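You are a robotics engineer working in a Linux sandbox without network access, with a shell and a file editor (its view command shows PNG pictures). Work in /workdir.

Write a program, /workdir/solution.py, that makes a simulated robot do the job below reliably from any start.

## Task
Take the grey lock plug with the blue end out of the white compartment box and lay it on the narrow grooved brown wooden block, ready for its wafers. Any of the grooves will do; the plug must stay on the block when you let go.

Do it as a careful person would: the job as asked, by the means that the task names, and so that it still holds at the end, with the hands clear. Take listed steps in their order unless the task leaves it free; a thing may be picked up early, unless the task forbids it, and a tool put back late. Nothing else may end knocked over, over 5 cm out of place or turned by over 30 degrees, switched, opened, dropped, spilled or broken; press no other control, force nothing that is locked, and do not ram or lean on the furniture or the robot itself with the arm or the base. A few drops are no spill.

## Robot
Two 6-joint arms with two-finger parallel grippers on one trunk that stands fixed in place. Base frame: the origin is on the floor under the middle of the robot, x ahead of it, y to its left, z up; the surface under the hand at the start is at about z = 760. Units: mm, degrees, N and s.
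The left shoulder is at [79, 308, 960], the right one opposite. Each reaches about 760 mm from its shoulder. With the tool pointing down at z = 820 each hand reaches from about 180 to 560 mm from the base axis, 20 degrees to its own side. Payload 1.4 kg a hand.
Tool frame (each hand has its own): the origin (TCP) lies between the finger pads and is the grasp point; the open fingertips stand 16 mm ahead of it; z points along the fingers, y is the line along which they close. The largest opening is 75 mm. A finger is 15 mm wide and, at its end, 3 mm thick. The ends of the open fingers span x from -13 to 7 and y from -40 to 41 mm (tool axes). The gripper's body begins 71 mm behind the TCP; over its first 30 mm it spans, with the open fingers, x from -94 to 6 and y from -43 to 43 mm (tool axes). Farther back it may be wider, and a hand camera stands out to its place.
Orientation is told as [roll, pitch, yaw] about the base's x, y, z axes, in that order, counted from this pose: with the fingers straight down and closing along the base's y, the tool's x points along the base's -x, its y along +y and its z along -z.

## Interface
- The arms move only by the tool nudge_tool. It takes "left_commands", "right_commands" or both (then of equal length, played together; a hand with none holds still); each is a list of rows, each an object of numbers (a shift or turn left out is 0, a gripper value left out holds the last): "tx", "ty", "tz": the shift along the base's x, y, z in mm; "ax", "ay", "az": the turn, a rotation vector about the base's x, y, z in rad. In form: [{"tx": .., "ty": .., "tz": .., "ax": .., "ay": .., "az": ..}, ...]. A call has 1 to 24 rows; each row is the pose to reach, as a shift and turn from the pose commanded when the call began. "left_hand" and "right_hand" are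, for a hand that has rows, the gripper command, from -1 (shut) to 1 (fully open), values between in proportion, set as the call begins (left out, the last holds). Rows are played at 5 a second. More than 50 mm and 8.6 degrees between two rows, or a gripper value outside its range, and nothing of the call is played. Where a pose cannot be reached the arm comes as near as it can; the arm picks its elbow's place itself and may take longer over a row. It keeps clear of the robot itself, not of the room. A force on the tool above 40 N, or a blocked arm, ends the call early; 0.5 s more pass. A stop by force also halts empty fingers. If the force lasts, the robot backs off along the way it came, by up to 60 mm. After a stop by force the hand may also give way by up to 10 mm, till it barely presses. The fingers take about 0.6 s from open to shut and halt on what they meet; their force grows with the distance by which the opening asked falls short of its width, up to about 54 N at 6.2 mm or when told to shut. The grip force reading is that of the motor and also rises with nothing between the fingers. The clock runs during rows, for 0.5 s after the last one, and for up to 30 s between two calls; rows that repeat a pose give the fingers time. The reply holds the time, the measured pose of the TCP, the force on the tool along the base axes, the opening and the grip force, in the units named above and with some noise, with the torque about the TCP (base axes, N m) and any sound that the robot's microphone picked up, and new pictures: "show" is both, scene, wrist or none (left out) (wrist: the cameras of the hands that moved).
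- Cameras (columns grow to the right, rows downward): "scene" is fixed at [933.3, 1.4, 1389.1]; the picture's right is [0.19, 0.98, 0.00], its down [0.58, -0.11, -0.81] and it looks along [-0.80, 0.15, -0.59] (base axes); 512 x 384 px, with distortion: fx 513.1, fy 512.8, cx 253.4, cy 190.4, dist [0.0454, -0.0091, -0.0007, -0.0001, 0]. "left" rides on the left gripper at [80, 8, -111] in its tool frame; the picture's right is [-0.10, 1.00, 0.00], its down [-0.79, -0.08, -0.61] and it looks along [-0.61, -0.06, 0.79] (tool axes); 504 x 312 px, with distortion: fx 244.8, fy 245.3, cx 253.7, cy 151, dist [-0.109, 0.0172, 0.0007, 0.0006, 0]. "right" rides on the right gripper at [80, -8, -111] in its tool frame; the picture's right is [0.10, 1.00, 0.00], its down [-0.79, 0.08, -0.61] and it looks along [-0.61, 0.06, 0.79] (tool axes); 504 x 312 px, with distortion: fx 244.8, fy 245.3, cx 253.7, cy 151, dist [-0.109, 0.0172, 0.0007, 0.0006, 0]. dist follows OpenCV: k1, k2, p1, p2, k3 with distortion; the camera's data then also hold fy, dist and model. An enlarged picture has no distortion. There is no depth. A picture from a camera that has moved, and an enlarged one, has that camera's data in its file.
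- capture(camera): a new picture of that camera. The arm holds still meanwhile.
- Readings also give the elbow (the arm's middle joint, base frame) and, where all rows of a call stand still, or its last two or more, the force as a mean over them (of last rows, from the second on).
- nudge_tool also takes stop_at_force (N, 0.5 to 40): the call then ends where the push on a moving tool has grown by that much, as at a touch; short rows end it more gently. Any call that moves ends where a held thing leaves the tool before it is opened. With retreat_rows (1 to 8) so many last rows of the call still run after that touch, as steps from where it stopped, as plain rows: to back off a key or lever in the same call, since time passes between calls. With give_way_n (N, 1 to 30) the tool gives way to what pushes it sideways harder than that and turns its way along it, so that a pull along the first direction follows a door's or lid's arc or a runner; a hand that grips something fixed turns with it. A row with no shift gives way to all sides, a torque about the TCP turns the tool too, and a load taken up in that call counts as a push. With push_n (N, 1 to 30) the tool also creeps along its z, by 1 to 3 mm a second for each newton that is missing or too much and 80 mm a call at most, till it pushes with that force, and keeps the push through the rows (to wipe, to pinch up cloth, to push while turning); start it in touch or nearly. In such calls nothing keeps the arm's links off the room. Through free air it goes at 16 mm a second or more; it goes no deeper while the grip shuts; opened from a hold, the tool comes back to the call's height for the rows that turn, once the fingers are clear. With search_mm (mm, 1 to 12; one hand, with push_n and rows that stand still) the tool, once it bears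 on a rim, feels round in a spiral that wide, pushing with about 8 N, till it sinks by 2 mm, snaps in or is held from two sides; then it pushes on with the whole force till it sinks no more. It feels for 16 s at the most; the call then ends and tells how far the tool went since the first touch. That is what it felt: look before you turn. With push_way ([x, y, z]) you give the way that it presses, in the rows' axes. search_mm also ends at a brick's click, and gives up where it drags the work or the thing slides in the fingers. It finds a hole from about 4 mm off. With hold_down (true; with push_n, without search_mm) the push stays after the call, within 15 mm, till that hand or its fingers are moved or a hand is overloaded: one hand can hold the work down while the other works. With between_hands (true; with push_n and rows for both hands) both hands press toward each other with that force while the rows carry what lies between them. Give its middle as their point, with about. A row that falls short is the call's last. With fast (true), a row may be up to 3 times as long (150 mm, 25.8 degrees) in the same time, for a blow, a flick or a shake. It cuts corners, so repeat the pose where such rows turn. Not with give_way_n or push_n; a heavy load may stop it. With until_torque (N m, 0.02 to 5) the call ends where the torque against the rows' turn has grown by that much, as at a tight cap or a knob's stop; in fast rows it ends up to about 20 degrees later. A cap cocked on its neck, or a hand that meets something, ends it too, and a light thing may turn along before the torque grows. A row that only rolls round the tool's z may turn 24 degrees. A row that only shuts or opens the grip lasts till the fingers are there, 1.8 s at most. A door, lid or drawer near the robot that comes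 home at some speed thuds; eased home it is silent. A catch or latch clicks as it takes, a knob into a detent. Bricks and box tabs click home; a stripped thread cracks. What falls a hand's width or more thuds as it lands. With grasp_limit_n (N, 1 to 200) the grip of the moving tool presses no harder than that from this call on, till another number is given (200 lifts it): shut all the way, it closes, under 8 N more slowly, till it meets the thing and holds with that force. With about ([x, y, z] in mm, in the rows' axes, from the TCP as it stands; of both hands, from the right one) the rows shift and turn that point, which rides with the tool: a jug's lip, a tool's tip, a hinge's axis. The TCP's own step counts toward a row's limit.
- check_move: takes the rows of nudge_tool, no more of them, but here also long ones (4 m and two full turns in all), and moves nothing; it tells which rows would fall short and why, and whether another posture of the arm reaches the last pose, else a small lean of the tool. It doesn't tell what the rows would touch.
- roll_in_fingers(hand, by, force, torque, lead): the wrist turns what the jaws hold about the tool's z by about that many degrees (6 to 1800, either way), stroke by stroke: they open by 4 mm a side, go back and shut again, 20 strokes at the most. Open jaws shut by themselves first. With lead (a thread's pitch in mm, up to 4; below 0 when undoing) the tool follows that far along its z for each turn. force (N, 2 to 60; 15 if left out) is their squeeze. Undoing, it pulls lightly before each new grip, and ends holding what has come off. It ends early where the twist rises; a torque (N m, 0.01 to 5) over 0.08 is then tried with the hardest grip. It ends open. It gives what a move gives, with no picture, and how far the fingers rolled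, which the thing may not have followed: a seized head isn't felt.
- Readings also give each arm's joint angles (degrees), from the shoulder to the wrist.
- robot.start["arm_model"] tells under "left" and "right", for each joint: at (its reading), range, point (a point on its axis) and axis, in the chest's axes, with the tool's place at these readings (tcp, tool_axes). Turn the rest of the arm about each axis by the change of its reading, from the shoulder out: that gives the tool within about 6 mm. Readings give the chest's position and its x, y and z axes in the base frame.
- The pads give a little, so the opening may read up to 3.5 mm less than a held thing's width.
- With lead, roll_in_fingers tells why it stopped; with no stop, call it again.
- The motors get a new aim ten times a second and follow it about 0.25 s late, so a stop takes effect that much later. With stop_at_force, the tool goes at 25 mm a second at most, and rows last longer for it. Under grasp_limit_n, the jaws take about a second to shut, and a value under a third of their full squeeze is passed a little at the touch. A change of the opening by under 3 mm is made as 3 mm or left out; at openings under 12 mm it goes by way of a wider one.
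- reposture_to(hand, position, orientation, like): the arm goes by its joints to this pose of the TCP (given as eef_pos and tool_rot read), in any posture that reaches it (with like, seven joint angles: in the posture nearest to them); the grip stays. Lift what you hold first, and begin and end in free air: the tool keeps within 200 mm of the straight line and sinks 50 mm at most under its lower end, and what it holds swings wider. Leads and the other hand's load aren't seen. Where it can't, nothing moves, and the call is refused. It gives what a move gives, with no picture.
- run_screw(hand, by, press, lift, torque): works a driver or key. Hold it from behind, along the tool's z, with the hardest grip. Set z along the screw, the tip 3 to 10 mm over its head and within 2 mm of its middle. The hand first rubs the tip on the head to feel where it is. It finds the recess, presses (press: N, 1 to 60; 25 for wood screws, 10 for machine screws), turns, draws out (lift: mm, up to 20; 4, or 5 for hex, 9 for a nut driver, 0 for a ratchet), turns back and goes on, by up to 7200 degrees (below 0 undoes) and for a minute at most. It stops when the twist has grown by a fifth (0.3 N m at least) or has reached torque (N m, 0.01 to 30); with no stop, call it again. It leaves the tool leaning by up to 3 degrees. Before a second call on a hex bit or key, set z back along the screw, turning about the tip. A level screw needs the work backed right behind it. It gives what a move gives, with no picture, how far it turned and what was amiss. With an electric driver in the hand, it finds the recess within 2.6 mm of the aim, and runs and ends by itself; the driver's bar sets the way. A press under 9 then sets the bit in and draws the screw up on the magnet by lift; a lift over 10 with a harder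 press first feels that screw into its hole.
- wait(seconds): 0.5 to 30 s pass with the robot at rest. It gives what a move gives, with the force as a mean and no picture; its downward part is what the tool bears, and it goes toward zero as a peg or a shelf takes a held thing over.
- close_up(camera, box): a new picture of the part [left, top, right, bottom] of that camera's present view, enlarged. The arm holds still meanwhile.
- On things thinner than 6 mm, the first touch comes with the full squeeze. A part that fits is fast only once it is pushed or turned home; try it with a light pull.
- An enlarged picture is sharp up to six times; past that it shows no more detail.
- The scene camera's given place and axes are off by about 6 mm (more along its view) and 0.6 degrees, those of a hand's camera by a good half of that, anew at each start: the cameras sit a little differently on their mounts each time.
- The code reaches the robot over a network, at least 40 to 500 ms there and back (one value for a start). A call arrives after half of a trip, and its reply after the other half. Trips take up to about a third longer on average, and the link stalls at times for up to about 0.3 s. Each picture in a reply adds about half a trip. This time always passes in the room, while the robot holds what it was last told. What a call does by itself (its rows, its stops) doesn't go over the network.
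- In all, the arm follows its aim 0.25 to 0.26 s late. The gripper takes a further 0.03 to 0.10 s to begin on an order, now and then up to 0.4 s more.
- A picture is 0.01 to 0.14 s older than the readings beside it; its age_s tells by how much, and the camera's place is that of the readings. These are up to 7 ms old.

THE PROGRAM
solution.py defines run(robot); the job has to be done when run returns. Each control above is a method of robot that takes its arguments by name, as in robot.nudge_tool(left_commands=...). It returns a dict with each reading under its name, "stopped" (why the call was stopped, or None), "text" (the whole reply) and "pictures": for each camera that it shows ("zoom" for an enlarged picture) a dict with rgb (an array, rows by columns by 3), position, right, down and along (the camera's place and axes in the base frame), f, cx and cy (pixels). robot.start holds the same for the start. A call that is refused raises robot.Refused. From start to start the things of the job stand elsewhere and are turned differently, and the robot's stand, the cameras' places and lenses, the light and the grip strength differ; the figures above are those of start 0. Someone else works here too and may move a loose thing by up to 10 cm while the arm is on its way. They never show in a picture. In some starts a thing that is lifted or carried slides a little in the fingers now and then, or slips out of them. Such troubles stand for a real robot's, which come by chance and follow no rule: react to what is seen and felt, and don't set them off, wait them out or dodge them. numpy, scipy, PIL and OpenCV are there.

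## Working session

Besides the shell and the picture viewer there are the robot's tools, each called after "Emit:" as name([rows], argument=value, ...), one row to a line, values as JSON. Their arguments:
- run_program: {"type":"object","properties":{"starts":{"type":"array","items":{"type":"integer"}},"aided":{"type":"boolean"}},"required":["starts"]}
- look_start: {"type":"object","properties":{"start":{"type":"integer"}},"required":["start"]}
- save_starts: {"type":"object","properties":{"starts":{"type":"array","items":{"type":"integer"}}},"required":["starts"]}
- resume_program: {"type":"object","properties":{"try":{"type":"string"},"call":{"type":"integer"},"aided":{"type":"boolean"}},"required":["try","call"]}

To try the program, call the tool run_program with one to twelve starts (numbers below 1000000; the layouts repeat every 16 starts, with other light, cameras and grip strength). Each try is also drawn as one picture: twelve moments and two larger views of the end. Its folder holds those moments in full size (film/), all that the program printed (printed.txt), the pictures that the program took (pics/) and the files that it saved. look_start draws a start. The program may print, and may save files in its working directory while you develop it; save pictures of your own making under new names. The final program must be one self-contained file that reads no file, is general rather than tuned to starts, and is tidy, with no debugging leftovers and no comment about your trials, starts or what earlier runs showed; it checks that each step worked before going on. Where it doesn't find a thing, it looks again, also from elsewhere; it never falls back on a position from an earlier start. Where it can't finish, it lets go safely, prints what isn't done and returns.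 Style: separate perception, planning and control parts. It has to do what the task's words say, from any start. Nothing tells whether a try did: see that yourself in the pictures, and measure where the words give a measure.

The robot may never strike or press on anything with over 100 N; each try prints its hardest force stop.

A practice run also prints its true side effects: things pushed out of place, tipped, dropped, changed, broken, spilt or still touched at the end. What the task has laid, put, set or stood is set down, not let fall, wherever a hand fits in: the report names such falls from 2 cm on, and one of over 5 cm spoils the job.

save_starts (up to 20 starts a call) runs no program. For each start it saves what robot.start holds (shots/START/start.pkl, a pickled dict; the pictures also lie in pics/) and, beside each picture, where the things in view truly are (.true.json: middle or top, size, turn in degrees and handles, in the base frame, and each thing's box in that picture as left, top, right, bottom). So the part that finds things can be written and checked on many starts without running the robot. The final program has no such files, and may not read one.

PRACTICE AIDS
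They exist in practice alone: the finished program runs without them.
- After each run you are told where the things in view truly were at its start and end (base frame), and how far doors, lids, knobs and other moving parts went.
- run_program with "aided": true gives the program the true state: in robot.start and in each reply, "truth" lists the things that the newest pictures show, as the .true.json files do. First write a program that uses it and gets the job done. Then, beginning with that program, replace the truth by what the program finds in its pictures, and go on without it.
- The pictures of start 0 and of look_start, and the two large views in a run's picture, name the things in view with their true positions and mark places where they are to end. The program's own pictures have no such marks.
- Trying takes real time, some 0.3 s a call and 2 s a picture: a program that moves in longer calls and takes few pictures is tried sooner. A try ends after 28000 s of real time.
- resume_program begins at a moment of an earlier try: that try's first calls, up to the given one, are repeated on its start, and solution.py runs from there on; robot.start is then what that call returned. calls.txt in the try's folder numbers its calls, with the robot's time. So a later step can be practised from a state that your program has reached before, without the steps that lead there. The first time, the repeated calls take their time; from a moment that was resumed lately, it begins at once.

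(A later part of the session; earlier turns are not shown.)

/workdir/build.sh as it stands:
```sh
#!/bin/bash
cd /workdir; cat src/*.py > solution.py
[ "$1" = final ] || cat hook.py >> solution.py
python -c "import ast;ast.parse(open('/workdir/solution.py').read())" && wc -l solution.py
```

```bash
cd /workdir && cat src/a_geometry.py src/b_vision.py
```

```text
from dataclasses import dataclass

import cv2
import numpy as np
from scipy import ndimage
from scipy.spatial.transform import Rotation

# ---------------------------------------------------------------------------
# Geometry
# ---------------------------------------------------------------------------

BENCH_Z = 760.0
UP = np.array([0.0, 0.0, 1.0])
FINGERS_DOWN = np.diag([-1.0, 1.0, -1.0])


def unit(v):
    return v / np.maximum(np.linalg.norm(v, axis=-1, keepdims=True), 1e-9)


def rotation(vector):
    return Rotation.from_rotvec(vector).as_matrix()


def rotation_vector(matrix):
    return Rotation.from_matrix(matrix).as_rotvec()


def about_z(degrees):
    return rotation(UP * np.radians(degrees))


def about_x(degrees):
    return rotation([np.radians(degrees), 0.0, 0.0])


def about_y(degrees):
    return rotation([0.0, np.radians(degrees), 0.0])


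def wrap(degrees):
    return (degrees + 180.0) % 360.0 - 180.0


def bearing(vector):
    return np.degrees(np.arctan2(vector[1], vector[0]))


class Pose:
    """A rigid transform: the columns of R are its axes and p is its origin."""

    def __init__(self, R, p):
        self.R = np.asarray(R, float)
        self.p = np.asarray(p, float)

    def __matmul__(self, other):
        return Pose(self.R @ other.R, self.apply(other.p))

    def inverse(self):
        return Pose(self.R.T, -self.R.T @ self.p)

    def apply(self, points):
        return np.asarray(points, float) @ self.R.T + self.p

    def shifted(self, shift):
        return Pose(self.R, self.p + shift)

    def toward(self, other, share):
        turn = rotation_vector(other.R @ self.R.T)
        return Pose(rotation(turn * share) @ self.R, self.p + (other.p - self.p) * share)

    def rolled_like(self, other):
        """This pose, turned about its x axis so that its z axis is nearest to the other's."""
        x = self.R[:, 0]
        y = unit(np.cross(other.R[:, 2], x))
        return Pose(np.column_stack([x, y, np.cross(x, y)]), self.p)

    def angle_to(self, other):
        return np.degrees(np.linalg.norm(rotation_vector(other.R @ self.R.T)))

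    @property
    def heading(self):
        """Direction of the x axis seen from above, in degrees."""
        return bearing(self.R[:, 0])


ORIGIN = Pose(np.eye(3), np.zeros(3))


# ---------------------------------------------------------------------------
# Perception: pictures, shapes and the fitting of shapes to pictures
# ---------------------------------------------------------------------------

def camera_pose(picture):
    axes = np.column_stack([picture["right"], picture["down"], picture["along"]])
    return Pose(Rotation.from_matrix(axes).as_matrix(), picture["position"])


class View:
    """A picture with its camera. Colours are log ratios, which shadows hardly change."""

    LIGHT, BLUE, RED = 0, 1, 2

    def __init__(self, picture, pose=None):
        self.pose = pose or camera_pose(picture)
        self.focal = np.array([picture["f"], picture.get("fy", picture["f"])], float)
        self.centre = np.array([picture["cx"], picture["cy"]], float)
        self.radial = np.asarray(picture.get("dist", (0.0, 0.0)), float)[:2]
        self.rgb = np.asarray(picture["rgb"], np.float32)
        self.size = np.array(self.rgb.shape[1::-1])
        red, green, blue = cv2.split(np.log(cv2.GaussianBlur(self.rgb, (0, 0), 0.7) + 10.0))
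        self.colours = cv2.merge([(red + green + blue) / 3, blue - red, red - green])
        self.covered = np.zeros(self.rgb.shape[:2], np.uint8)

    def _spread(self, flat):
        r2 = np.minimum((flat ** 2).sum(-1, keepdims=True), 2.5)
        return 1 + self.radial[0] * r2 + self.radial[1] * r2 ** 2

    def project(self, points):
        local = (points - self.pose.p) @ self.pose.R
        flat = local[..., :2] / np.maximum(local[..., 2:], 1.0)
        return flat * self._spread(flat) * self.focal + self.centre

    def ray(self, pixel):
        bent = flat = (np.asarray(pixel, float) - self.centre) / self.focal
        for _ in range(8):
            flat = bent / self._spread(flat)
        return unit(self.pose.R @ np.append(flat, 1.0))

    def point_at_height(self, pixel, z):
        ray = self.ray(pixel)
        return self.pose.p + ray * (z - self.pose.p[2]) / min(ray[2], -0.05)

    def scale_at(self, point):
        """Pixels per millimetre."""
        return self.focal[0] / max((point - self.pose.p) @ self.pose.R[:, 2], 1.0)

    def cover(self, convex_parts, margin=3):
        """Marks what these parts (each a set of corner points) hide."""
        for corners in convex_parts:
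            hull = cv2.convexHull(np.clip(self.project(corners), -9000, 9000).astype(np.int32))
            cv2.fillConvexPoly(self.covered, hull, 1)
            cv2.polylines(self.covered, [hull], True, 1, 2 * margin)

    def shows(self, pixels):
        inside = ((pixels > 1) & (pixels < self.size - 2)).all(-1)
        index = np.clip(np.rint(pixels), 0, self.size - 1).astype(int)
        return inside & (self.covered[index[..., 1], index[..., 0]] == 0)

    def sample(self, pixels):
        grid = pixels.reshape(-1, pixels.shape[-2], 2).astype(np.float32)
        values = cv2.remap(self.colours, grid, None, cv2.INTER_LINEAR, borderMode=cv2.BORDER_REPLICATE)
        return values.reshape(pixels.shape[:-1] + (3,))


SAMPLES = 7
CHANCE_SUPPORT = 0.25
ANY_EDGE = (1.0, 0.5, 1.0)
GREY_EDGE = (0.5, 1.2, 1.0)
BLUE_EDGE = (0.0, 0.3, 0.0)


def line_pieces(start, end, count):
    """Cuts a straight edge into pieces of SAMPLES points each, sparing its very ends."""
    share = np.linspace(0.06, 0.94, count * SAMPLES)[:, None]
    return (np.asarray(start) * (1 - share) + np.asarray(end) * share).reshape(count, SAMPLES, 3)


class Shape:
    """A solid with known edges. edges() gives its pieces and the colour weights of each."""

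    def unhidden(self, points, eye):
        steps = np.r_[0.3, 0.6, 1:8:0.75, 8:36:2.0][:, None]
        along = points[..., None, :] + unit(eye - points)[..., None, :] * steps
        return ~self.contains(along).any(-1)


class Block(Shape):
    """Origin in the middle of the ribs' tops; x along the grooves, y along the block, z up."""

    WIDTH, LENGTH, HEIGHT = 22.0, 100.0, 18.0
    GROOVE_WIDTH, GROOVE_DEPTH, PITCH = 12.8, 6.5, 30.0
    BEVEL = 0.3
    REST_Z = BENCH_Z + HEIGHT

    def __init__(self):
        w, half, floor = self.WIDTH / 2 - self.BEVEL, self.LENGTH / 2 - self.BEVEL, -self.GROOVE_DEPTH
        self.grooves = np.array([-self.PITCH, 0.0, self.PITCH])
        walls = (self.grooves[:, None] + np.array([-1, 1]) * (self.GROOVE_WIDTH / 2 + self.BEVEL)).ravel()
        self.ribs = np.r_[-half, walls, half].reshape(4, 2)
        pieces = []
        for low, high in self.ribs:
            pieces += [line_pieces((-w, y, 0), (w, y, 0), 2) for y in (low, high)]
            pieces += [line_pieces((x, low, 0), (x, high, 0), 1) for x in (-w, w)]
        for low, high in walls.reshape(3, 2):
            pieces += [line_pieces((x, low, floor), (x, high, floor), 1) for x in (-w, w)]
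        foot = -self.HEIGHT
        for side in (-1, 1):
            pieces.append(line_pieces((side * w, -half, foot), (side * w, half, foot), 5))
            pieces.append(line_pieces((-w, side * half, foot), (w, side * half, foot), 1))
            pieces += [line_pieces((x, side * half, foot), (x, side * half, 0), 1) for x in (-w, w)]
        self.pieces = np.concatenate(pieces)

    def edges(self, eye):
        return self.pieces, np.tile(ANY_EDGE, (len(self.pieces), 1))

    def contains(self, points):
        x, y, z = np.moveaxis(points, -1, 0)
        skin = self.BEVEL + 0.05
        off_groove = np.abs(np.abs(np.abs(y) - self.PITCH / 2) - self.PITCH / 2)
        top = np.where(off_groove < self.GROOVE_WIDTH / 2 + skin, -self.GROOVE_DEPTH, 0.0)
        return ((np.abs(x) < self.WIDTH / 2 - skin) & (np.abs(y) < self.LENGTH / 2 - skin)
                & (z > -self.HEIGHT - 9) & (z < top - 0.05))


class Plug(Shape):
    """Origin in its middle; x along its axis toward the blue flange. Its parts: from x, to x, radius."""

    FLANGE = (12.75, 15.9, 7.4)
    BODY = (-11.7, 12.75, 6.3)
    NECK = (-13.65, -11.7, 4.15)
    STUB = (-16.5, -13.65, 2.2)
    CHAMFER = 0.35
    REST_Z = BENCH_Z + 9.0

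    def __init__(self, flange_only=False):
        self.flange_only = flange_only

    def hull(self):
        ends, radius = (self.STUB[0], self.FLANGE[1]), self.FLANGE[2]
        return np.array([about_x(angle) @ (x, radius, 0.0) for x in ends for angle in range(0, 360, 45)])

    def edges(self, eye):
        toward = np.arctan2(eye[2], eye[1])
        edges = []

        def ring(x, radius, angles):
            return np.stack(np.broadcast_arrays(x, radius * np.cos(angles), radius * np.sin(angles)), -1)

        def half_seen(radius):
            return np.arccos(min(radius / np.hypot(eye[1], eye[2]), 0.9))

        def arc(x, radius, near, count):
            middle, half = (toward, half_seen(radius)) if near else (toward + np.pi, np.pi - half_seen(radius))
            return ring(x, radius, middle + half * np.linspace(-0.9, 0.9, count * SAMPLES)).reshape(count, -1, 3)

        def sides(low, high, radius, count):
            angles = toward + half_seen(radius) * np.array([-1, 1])
            return np.concatenate([line_pieces(ring(low, radius, a), ring(high, radius, a), count) for a in angles])

        low, high, radius = self.FLANGE
        edges += [(sides(*self.FLANGE, 1), BLUE_EDGE), (arc(low - 0.1, self.BODY[2], True, 5), BLUE_EDGE),
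                  (arc(low, radius, eye[0] > low, 5), BLUE_EDGE), (arc(high, radius, eye[0] < high, 5), BLUE_EDGE)]
        if not self.flange_only:
            edges.append((sides(*self.BODY, 5), GREY_EDGE))
            for (low, _, radius), count in ((self.BODY, 4), (self.NECK, 3)):
                edges.append((arc(low - self.CHAMFER, radius - self.CHAMFER, True, count), ANY_EDGE))
                if eye[0] < low:
                    edges.append((arc(low, radius, False, count), GREY_EDGE))
        return (np.concatenate([pieces for pieces, _ in edges]),
                np.concatenate([np.tile(weight, (len(pieces), 1)) for pieces, weight in edges]))

    def contains(self, points):
        x, off_axis = points[..., 0], np.hypot(points[..., 1], points[..., 2])
        return np.any([(x > low + 0.05) & (x < high - 0.05) & (off_axis < radius - 0.1)
                       for low, high, radius in (self.FLANGE, self.BODY, self.NECK, self.STUB)], axis=0)


class Fingers(Shape):
    """Both fingers at a given opening, in the tool frame."""

    # Cuts across a finger: z, its least x, and how far its inner and outer faces lie beyond the opening.
    CUTS = ((16.0, -4.9, 0.0, 2.7), (-11.5, -32.0, 1.1, 7.65),
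            (-35.0, -53.0, 1.6, 17.5), (-52.0, -92.0, 2.0, 24.0))
    FLAT_X = 7.0

    def __init__(self, opening):
        self.corners = np.array([[[(x, side * (opening / 2 + out), z) for x in (self.FLAT_X, least) for out in faces]
                                  for z, least, *faces in self.CUTS] for side in (-1, 1)])

    def parts(self):
        """The fingers and the gripper's body as convex parts."""
        body = np.array([(x, y, z) for x in (-94, 10) for y in (-55, 55) for z in (-100, -56)], float)
        return [body] + [finger[k:k + 2].reshape(-1, 3) for finger in self.corners for k in range(3)]

    def edges(self, eye):
        pieces = []
        for finger in self.corners:
            flat_in, flat_out, back_in = (finger[:, k] for k in range(3))
            pieces += [line_pieces(flat_in[0], flat_out[0], 1)] * 2
            pieces += [line_pieces(flat_in[0], back_in[0], 2), line_pieces(back_in[0], back_in[1], 4),
                       line_pieces(flat_out[0], flat_out[1], 4), line_pieces(flat_out[1], flat_out[2], 4)]
        pieces = np.concatenate(pieces)
        return pieces, np.tile(ANY_EDGE, (len(pieces), 1))

    def unhidden(self, points, eye):
        return np.ones(points.shape[:-1], bool)


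@dataclass
class Fit:
    """support: how well the visible edges match, from 0 to 1. seen: the share of the edges that is in view."""

    pose: Pose
    support: float
    seen: float

    @property
    def merit(self):
        return (self.support - CHANCE_SUPPORT) * self.seen


def edge_evidence(view, shape, pose, reach):
    """Looks across each visible edge piece, up to reach pixels, for the likeliest edge.

    Gives per piece: its middle, its normal in the picture, the edge's offset and how clear it is;
    and the share of the shape's visible outline that the picture shows.
    """
    eye = pose.inverse().apply(view.pose.p)
    pieces, weights = shape.edges(eye)
    points = pose.apply(pieces)
    pixels = view.project(points)
    facing = shape.unhidden(pieces, eye)
    usable = facing & view.shows(pixels)
    keep = usable.sum(1) >= 4
    if keep.sum() < 5:
        return None
    seen = keep.sum() / max((facing.sum(1) >= 4).sum(), 1)
    points, pixels, usable, weights = points[keep], pixels[keep], usable[keep], weights[keep]
    normals = unit(np.gradient(pixels, axis=1))[..., ::-1] * (1, -1)
    step = max(0.5, reach / 12)
    offsets = np.arange(-np.ceil((reach + 2) / step), np.ceil((reach + 2) / step) + 1) * step
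    across = view.sample(pixels[:, :, None] + normals[:, :, None] * offsets[:, None])
    share = usable / usable.sum(1, keepdims=True)
    profile = np.einsum("gk,gksc->gsc", share, across)
    slope = ndimage.gaussian_filter1d(profile, max(0.8 / step, 0.8), axis=1, order=1, mode="nearest")
    strength = np.linalg.norm(slope * weights[:, None], axis=2) / step
    before, here, after = strength[:, :-2], strength[:, 1:-1], strength[:, 2:]
    clarity = here / (here + 0.03) * ((here >= before) & (here > after))
    best = np.argmax(clarity * np.exp(-2.0 * (offsets[1:-1] / reach) ** 2), axis=1)
    rows = np.arange(len(best))
    a, b, c = before[rows, best], here[rows, best], after[rows, best]
    offset = offsets[1:-1][best] + step * np.clip(0.5 * (a - c) / np.minimum(a - 2 * b + c, -1e-9), -1, 1)
    middle = np.einsum("gk,gkc->gc", share, points)
    return middle, unit(np.einsum("gk,gkc->gc", share, normals)), offset, clarity[rows, best], seen


def fit_shape(sightings, guess, spread, reaches):
    """Moves a shape till its edges lie on those in the pictures.

    sightings: pairs of a view and the shape as it was then.
    spread: how far the guess may be off, along (mm) and about (degrees) the shape's own axes.
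    reaches: how far to look for edges in each round, in mm.
    """
    prior = np.diag(1 / np.r_[spread[:3], np.radians(spread[3:])] ** 2)
    pose = guess
    for reach in reaches:
        rows, errors, clarity, seen = [], [], [], 0.0
        for view, shape in sightings:
            scale = view.scale_at(pose.p)
            found = edge_evidence(view, shape, pose, max(reach * scale, 1.5))
            if found is None:
                continue
            middle, normal, offset, clear, share = found
            moves = np.concatenate([np.broadcast_to(pose.R.T, (len(middle), 3, 3)),
                                    np.cross(pose.R.T, (middle - pose.p)[:, None]) / 10], axis=1)
            flow = (view.project(middle[:, None] + 0.1 * moves) - view.project(middle)[:, None]) / 0.1
            rows.append(np.einsum("gmc,gc->gm", flow, normal) * (1, 1, 1, 10, 10, 10) / scale)
            errors.append(offset / scale)
            clarity.append(clear)
            seen = max(seen, share)
        if not rows:
            return Fit(guess, 0.0, 0.0)
        rows, errors, clarity = np.concatenate(rows), np.concatenate(errors), np.concatenate(clarity)
        pixel = 1 / max(view.scale_at(pose.p) for view, _ in sightings)
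        noise = max(0.3 * reach, 0.5 * pixel, 0.12)
        drift = np.r_[pose.R.T @ (guess.p - pose.p), rotation_vector(pose.R.T @ guess.R)]
        change = np.zeros(6)
        for trust in (3.0, 2.0, 1.3, 1.0):
            weight = clarity / (1 + ((errors - rows @ change) / (trust * noise)) ** 2) / noise ** 2
            change = np.linalg.solve((rows.T * weight) @ rows + prior, (rows.T * weight) @ errors + prior @ drift)
        pose = pose @ Pose(rotation(change[3:]), change[:3])
    miss = (errors - rows @ change) / max(0.35, 0.9 * pixel)
    return Fit(pose, float(np.mean(clarity * np.exp(-0.5 * miss ** 2))), seen)
```

```bash
cd /workdir && cat src/c_detect.py src/d_cameras.py; cat hook.py; ./build.sh
```

```text
# ---------------------------------------------------------------------------
# Perception: finding the plug and the block
# ---------------------------------------------------------------------------

WORK_AREA = np.array([[120.0, -520.0], [680.0, 520.0]])
COARSE = (4.0, 3.0, 2.0, 1.5, 1.0)
FINE = (1.2, 0.8, 0.6, 0.5, 0.5)


def in_work_area(point):
    return bool(((point[:2] > WORK_AREA[0]) & (point[:2] < WORK_AREA[1])).all())


def brownness(colours):
    return colours[..., View.RED] - 0.4 * colours[..., View.BLUE]


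def block_candidates(view, count=3):
    """Places where a block-sized bar is browner than all round it: (score, pose), best first."""
    cell, height = 2.0, Block.REST_Z - 5
    xs, ys = (np.arange(low - 60, high + 60, cell) for low, high in WORK_AREA.T)
    ground = np.stack(np.broadcast_arrays(xs, ys[:, None], height), -1)
    valid = view.shows(view.project(ground)) & ((ground - view.pose.p) @ view.pose.R[:, 2] > 50)
    if valid.sum() < 500:
        return []
    crop = ndimage.find_objects(valid.astype(int))[0]
    ground, valid = ground[crop], valid[crop]
    brown = brownness(view.sample(view.project(ground)))
    brown = np.maximum(brown, np.percentile(brown[valid], 40))
    layers = np.dstack([brown * valid, valid]).astype(np.float32)
    rows, columns = valid.shape
    side = int(np.hypot(rows, columns))

    # Patches in the block's axes as (middle, size): four on the block and six round it.
    patches = [((0, y), (18, 26)) for y in (-36, -12, 12, 36)]
    patches += [((x, y), (10, 50)) for x in (-24, 24) for y in (-24, 24)]
    patches += [((0, y), (18, 10)) for y in (-62, 62)]
    best, best_heading = np.full(valid.shape, -1.0), np.zeros(valid.shape)
    for heading in range(0, 180, 6):
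        turn = cv2.getRotationMatrix2D((columns / 2, rows / 2), heading, 1.0)
        turn[:, 2] += (side - columns) / 2, (side - rows) / 2
        turned = cv2.warpAffine(layers, turn, (side, side))
        means = {}
        for size in {size for _, size in patches}:
            total, cover = cv2.split(cv2.blur(turned, (int(size[0] / cell), int(size[1] / cell))))
            means[size] = np.where(cover > 0.3, total / np.maximum(cover, 0.3), np.nan)
        levels = np.array([np.roll(means[size], (-int(y / cell), -int(x / cell)), (0, 1))
                           for (x, y), size in patches])
        inside, outside = levels[:4], levels[4:]
        known = ~np.isnan(outside)
        usual = np.nansum(outside, 0) / np.maximum(known.sum(0, dtype=np.float32), 1)
        brownest = np.where(known, outside, usual).max(0)
        score = (inside.min(0) - (brownest + usual) / 2) + (inside.mean(0) - usual)
        score = np.where(known.sum(0) >= 4, np.nan_to_num(score, nan=-1.0), -1.0).astype(np.float32)
        score = cv2.warpAffine(score, turn, (columns, rows), flags=cv2.WARP_INVERSE_MAP | cv2.INTER_LINEAR)
        best_heading[score > best] = heading
        best = np.maximum(best, score)
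    peaks = np.argwhere((best == ndimage.maximum_filter(best, 25)) & (best > 0.1))
    found = [(best[i, j], Pose(about_z(best_heading[i, j]), ground[i, j] + 5 * UP)) for i, j in peaks]
    return sorted((item for item in found if in_work_area(item[1].p)), key=lambda item: -item[0])[:count]


def rib_patterns(view, count=9):
    """Poses at which the outlines of the ribs' tops show in a close-up, best first."""
    template = np.zeros((111, 31), np.float32)
    for low, high in np.rint(Block().ribs + 55).astype(int):
        template[[low, high], 5:26] += 1
        template[low:high + 1, [4, 26]] -= 1
    template = cv2.GaussianBlur(template, (0, 0), 1.2)
    half = 110
    steps = np.arange(-half, half, 1.0)
    found = []
    for height in Block.REST_Z + np.array([-12.0, 0.0, 12.0]):
        middle = view.point_at_height(view.size / 2, height)
        pixels = view.project(middle + np.stack(np.broadcast_arrays(steps, steps[:, None], 0.0), -1))
        dy, dx = np.gradient(cv2.GaussianBlur(view.sample(pixels), (0, 0), 0.7) * ANY_EDGE, axis=(0, 1))
        # The edges' directions as doubled angles, so that light-dark and dark-light count alike.
        slant = ((dx + 1j * dy) ** 2).sum(-1)
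        slant *= ndimage.binary_erosion(view.shows(pixels)) / (np.abs(slant) + 0.03 ** 2)
        for heading in range(0, 180, 4):
            R = about_z(heading)
            lined_up = -(slant * np.exp(-2j * np.radians(heading))).real.astype(np.float32)
            turned = cv2.warpAffine(lined_up, cv2.getRotationMatrix2D((half, half), heading, 1.0), lined_up.shape)
            score = cv2.filter2D(turned, -1, template, borderType=cv2.BORDER_CONSTANT)
            for _ in range(2):
                row, column = np.unravel_index(score.argmax(), score.shape)
                found.append((score[row, column], Pose(R, middle + R @ (steps[column], steps[row], 0.0))))
                score[max(row - 8, 0):row + 9] = score.min()
    poses = []
    for _, pose in sorted(found, key=lambda item: -item[0]):
        if len(poses) < count and all(np.linalg.norm(pose.p - other.p) > 6 for other in poses):
            poses.append(pose)
    return poses


def looks_like_wood(view, pose):
    """Whether a block at this pose is browner than the bench round it, glare and shadows apart."""
    top = [(x, y, -3.0) for x in np.linspace(-8, 8, 5) for y in np.linspace(-48, 48, 25)]
    bench = [(x, y, -Block.HEIGHT) for x in (-42, -34, 34, 42) for y in np.linspace(-60, 60, 9)]
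    levels = []
    for points, percent in ((top, 65), (bench, 50)):
        pixels = view.project(pose.apply(points))
        if view.shows(pixels).sum() < 4:
            return False
        levels.append(np.percentile(brownness(view.sample(pixels[None]))[0, view.shows(pixels)], percent))
    return bool(levels[0] - levels[1] > 0.1)


def ranked_fits(sightings, guesses, spread, reaches):
    return sorted((fit_shape(sightings, guess, spread, reaches) for guess in guesses), key=lambda fit: -fit.merit)


def best_of_fits(sightings, guesses, spread):
    rough = ranked_fits(sightings, guesses, spread, COARSE)
    return ranked_fits(sightings, [fit.pose for fit in rough[:3]], spread, FINE)


def block_in(view, expected=None):
    """The block's pose in a close-up, or None. Less of it need show if it is just where expected."""
    sightings, spread = [(view, Block())], (12, 12, 12, 4, 4, 6)
    fit = best_of_fits(sightings, rib_patterns(view), spread)[0]
    guesses = [fit.pose.shifted(fit.pose.R[:, 1] * Block.PITCH * grooves) for grooves in (-2, -1, 0, 1, 2)]
    fit = best_of_fits(sightings, guesses + ([] if expected is None else [expected]), spread)[0]
    in_place = expected is not None and np.linalg.norm(fit.pose.p - expected.p) < 12
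    found = fit.support > (0.4 if in_place else 0.5) and fit.seen > 0.35
    return fit if found and looks_like_wood(view, fit.pose) else None


def flange_candidates(view, count=4):
    """Small spots that are much bluer than all round them: (score, place), best first."""
    blue = 0.3 * view.colours[..., View.BLUE] - view.colours[..., View.RED]
    middle = view.point_at_height(view.size / 2, Plug.REST_Z)
    size = int(np.clip(22 * view.scale_at(middle), 13, 201)) | 1
    rise = blue - cv2.morphologyEx(blue, cv2.MORPH_OPEN, np.ones((size, size), np.uint8))
    score = cv2.GaussianBlur(np.minimum(rise, blue - np.median(blue) - 0.1), (0, 0), size / 25)
    found = []
    for row, column in np.argwhere((score == ndimage.maximum_filter(score, size)) & (score > 0.2)):
        parts, _ = ndimage.label(score > min(0.6 * score[row, column], 0.45))
        pixel = np.argwhere(parts == parts[row, column]).mean(0)[::-1]
        place = view.point_at_height(pixel, Plug.REST_Z + 2)
        if in_work_area(place):
            found.append((score[row, column], place))
    return sorted(found, key=lambda item: -item[0])[:count]


def plug_in(view, expected=None):
    """The pose of a lying plug in a close-up, or None. The flange is fitted first, then the rest."""
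    spread, pivot = (10, 10, 10, 0.1, 3, 10), np.array([np.mean(Plug.FLANGE[:2]), 0.0, 0.0])
    for score, place in flange_candidates(view, 2):
        if score < 0.5:
            break
        sight = unit(place - view.pose.p)
        if expected is not None and np.linalg.norm(np.cross(expected.p - place, sight)) < 30:
            place = place + sight * ((expected.apply(pivot + 3 * UP) - place) @ sight)
        axes = [about_z(heading) @ about_y(-2) for heading in range(0, 360, 30)]
        guesses = [Pose(R, place - R @ (pivot + 3 * UP)) for R in axes]
        flanges = ranked_fits([(view, Plug(flange_only=True))], guesses, (4, 4, 4, 0.1, 1, 10), (4, 2.5, 1.5, 1))
        guesses = [fit.pose @ Pose(R, pivot - R @ pivot) for fit in flanges[:3]
                   for R in map(about_z, range(-15, 16, 6))]
        fit = ranked_fits([(view, Plug())], guesses, spread, (1.2, 0.8, 0.6))[0]
        guesses = [fit.pose.shifted(sight * depth / view.scale_at(place) ** 0.5) for depth in (-16, -8, 0, 8, 16)]
        guesses += [fit.pose.shifted(unit(np.cross(sight, fit.pose.R[:, 0])) * aside) for aside in (-4, -2, 2, 4)]
        fit = ranked_fits([(view, Plug())], guesses, spread, FINE)[0]
        if fit.support > 0.5 and fit.seen > 0.6:
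            return fit
    return None


def held_plug_in(view, expected):
    """The pose of the plug between the fingers, where it can only have slid across the pads; or None."""
    shifts = [(y, z) for y in (-8, -4, 0, 4, 8) for z in (-6, -3, 0, 3)]
    guesses = [expected.shifted(expected.R @ (0, y, z)) for y, z in shifts]
    fit = best_of_fits([(view, Plug())], guesses, (1, 3, 3, 0.02, 0.02, 0.02))[0]
    return fit if fit.support > 0.4 else None


def lies_in_groove(plug, block):
    local = block.inverse() @ plug
    x, y, z = local.p
    return bool(abs(x) < 8 and np.abs(y - Block().grooves).min() < 3 and abs(z) < 6 and abs(local.R[1, 0]) < 0.2)


def fingers_in(sightings, sight_axes):
    """Where the fingers really are, in the tool frame that the camera's data imply; or None."""
    steps = (-4.5, 0.0, 4.5)
    guesses = [ORIGIN.shifted(sight_axes @ (a, b, c)) for a in steps for b in steps for c in steps]
    fit = best_of_fits(sightings, guesses, (4, 4, 4, 0.4, 0.4, 0.4))[0]
    return fit if fit.support > 0.65 else None


# ---------------------------------------------------------------------------
# Perception: the cameras
# ---------------------------------------------------------------------------

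class Camera:
    """A camera that stands still."""

    def __init__(self, robot, name):
        self.robot, self.name = robot, name
        self.first = robot.start["pictures"][name]

    def pose(self):
        return camera_pose(self.first)

    def view_of(self, picture):
        return View(picture)

    def whole(self):
        return self.view_of(self.robot.capture(camera=self.name)["pictures"][self.name])

    def enlarge(self, point, radius):
        """An enlarged picture of a ball round this point, or None where that is out of sight."""
        lens = View(self.first, self.pose())
        middle = lens.project(point)
        if (point - lens.pose.p) @ lens.pose.R[:, 2] < 40 or not lens.shows(middle):
            return None
        size = lens.size * np.clip(2 * radius * lens.scale_at(point) / lens.size[1], 1 / 6, 0.9)
        corner = np.clip(middle - size / 2, 0, lens.size - size)
        box = [int(round(edge)) for edge in np.r_[corner, corner + size]]
        return self.robot.close_up(camera=self.name, box=box)["pictures"]["zoom"]

    def close_up(self, point, radius):
        picture = self.enlarge(point, radius)
        return picture and self.view_of(picture)


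class HandCamera(Camera):
    """A camera on a hand. What it finds is placed relative to the fingers, whatever the arm's errors."""

    def __init__(self, robot, arm):
        super().__init__(robot, arm.side)
        self.arm = arm
        self.told_mount = tool_pose(robot.start, arm.side).inverse() @ camera_pose(self.first)
        self.mount = self.told_mount
        self.finger_sightings = []

    def pose(self):
        return self.arm.pose @ self.mount

    def view_of(self, picture):
        self.arm.pose = camera_pose(picture) @ self.told_mount.inverse()
        view = View(picture, self.pose())
        view.cover([self.arm.pose.apply(part) for part in Fingers(self.arm.opening).parts()])
        return view

    def calibrate(self):
        """Corrects the mount by the outline of the open fingers. Tells whether that was clear."""
        picture = self.enlarge(self.arm.pose.apply((7.0, 0.0, 0.0)), 38.0)
        self.finger_sightings.append((View(picture, self.told_mount), Fingers(self.arm.opening)))
        fit = fingers_in(self.finger_sightings[-2:], self.told_mount.R)
        if fit:
            self.mount = fit.pose.inverse() @ self.told_mount
        return fit is not None


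@dataclass
class Target:
    """A kind of thing to look for."""

    name: str
    radius: float
    candidates: callable
    fit_in: callable
    reversible: bool = False


PLUG = Target("plug", 27.0, lambda view: [place for _, place in flange_candidates(view, 3)], plug_in)
BLOCK = Target("block", 66.0, lambda view: [pose.p for _, pose in block_candidates(view)], block_in, True)


def look_at(target, camera, place, expected=None, hidden_by=()):
    """The thing's pose in a close-up of this place, or None."""
    view = camera.close_up(place, target.radius)
    if view is None:
        return None
    view.cover(hidden_by)
    fit = target.fit_in(view, expected)
    if fit is None:
        return None
    turned_round = target.reversible and expected is not None and fit.pose.R[:, 0] @ expected.R[:, 0] < 0
    return Pose(fit.pose.R @ about_z(180.0 * turned_round), fit.pose.p)


def look_for(target, camera, expected=None, hidden_by=()):
    """The thing's pose if this camera sees it anywhere from where it is, or None."""
    def places():
        if expected is not None:
            yield expected.p
        yield from target.candidates(camera.whole())

    for place in places():
        pose = look_at(target, camera, place, expected, hidden_by)
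        if pose is not None and np.linalg.norm(pose.p - place) > 0.5 * target.radius:
            pose = look_at(target, camera, pose.p, pose, hidden_by)
        if pose is not None:
            return pose
    return None




# ===== development hook =====
import pickle as _pickle, traceback as _tb
_LOG=[]; _TXT=[]
def _fmt(x):
    if isinstance(x,Pose): return f"{x.p.round(1).tolist()} {Rotation.from_matrix(x.R).as_euler('xyz',degrees=True).round(1).tolist()}"
    if isinstance(x,Fit): return f"fit {x.support:.2f} {x.seen:.2f} {_fmt(x.pose)}"
    if isinstance(x,np.ndarray): return str(x.round(1).tolist())
    if isinstance(x,(float,np.floating)): return f"{x:.2f}"
    return str(x)
_N=[0]
def note(*a): _TXT.append(f"[{_N[0]}] "+' '.join(_fmt(x) for x in a))
def _spy(name,f):
    def g(view,*a,**k):
        r=f(view,*a,**k); note(name,r)
        if isinstance(view,View):
            _LOG.append((_N[0],name,dict(rgb=view.rgb.astype(np.uint8),R=view.pose.R,p=view.pose.p,focal=view.focal,centre=view.centre,radial=view.radial,covered=np.packbits(view.covered)),
                [(x.R,x.p) if isinstance(x,Pose) else x if isinstance(x,(int,float,type(None))) else None for x in a], r and (r.pose.R,r.pose.p,r.support)))
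        return r
    return g
PLUG.fit_in=_spy('plug',PLUG.fit_in); BLOCK.fit_in=_spy('block',BLOCK.fit_in); fingers_in=_spy('fingers',fingers_in)
for _n in ('held_plug_in','seated_plug_in','box_in'):
    if _n in globals(): globals()[_n]=_spy(_n,globals()[_n])
_view_of=HandCamera.view_of
def _vo(self,picture):
    v=_view_of(self,picture); _LOG.append((_N[0],'view',dict(picture),(self.arm.pose.R,self.arm.pose.p,self.mount.R,self.mount.p,self.arm.opening),None)); return v
HandCamera.view_of=_vo
class _Robot:
    def __init__(s,r): s._r=r; s.start=r.start; s.Refused=r.Refused
    def __getattr__(s,n):
        f=getattr(s._r,n)
        def g(**k):
            _N[0]+=1; r=f(**k)
            if n=='nudge_tool':
                side='right' if 'right_commands' in k else 'left'; last=k[side+'_commands'][-1]
                _TXT.append(f"[{_N[0]}]   mv {side[0]} n={len(k[side+'_commands'])} d={[round(last[a],1) for a in('tx','ty','tz')]} {dict((a,b) for a,b in k.items() if 'commands' not in a) or ''} -> {r[side+'_eef_pos']} {r[side+'_tool_rot']} F{r[side+'_force']} o={r[side+'_opening']} g={r[side+'_gripper_force']} {r['stopped'] or ''} {'SHORT' if 'reach' in r['text'] else ''} {[l for l in r['text'].splitlines() if 'sound' in l or 'heard' in l] or ''}")
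            if n=='check_move': _TXT.append(f"[{_N[0]}]   chk {r['text'][:110]}")
            for t in r.get('truth') or []:
                if t['name'] in('lock plug','grooved block') and r.get('pictures'): _TXT.append(f"[{_N[0]}]     true {t['name']} {t['centre']} {t['yaw']} {t['tilt']}")
            return r
        return g
_run=run
def run(robot):
    try: _run(_Robot(robot))
    except Exception: _TXT.append(_tb.format_exc()); print('CRASH',_tb.format_exc()[-300:])
    finally:
        open('log.txt','w').write('\n'.join(_TXT)+'\n'); _pickle.dump(_LOG,open('log.pkl','wb'))
1198 solution.py
```

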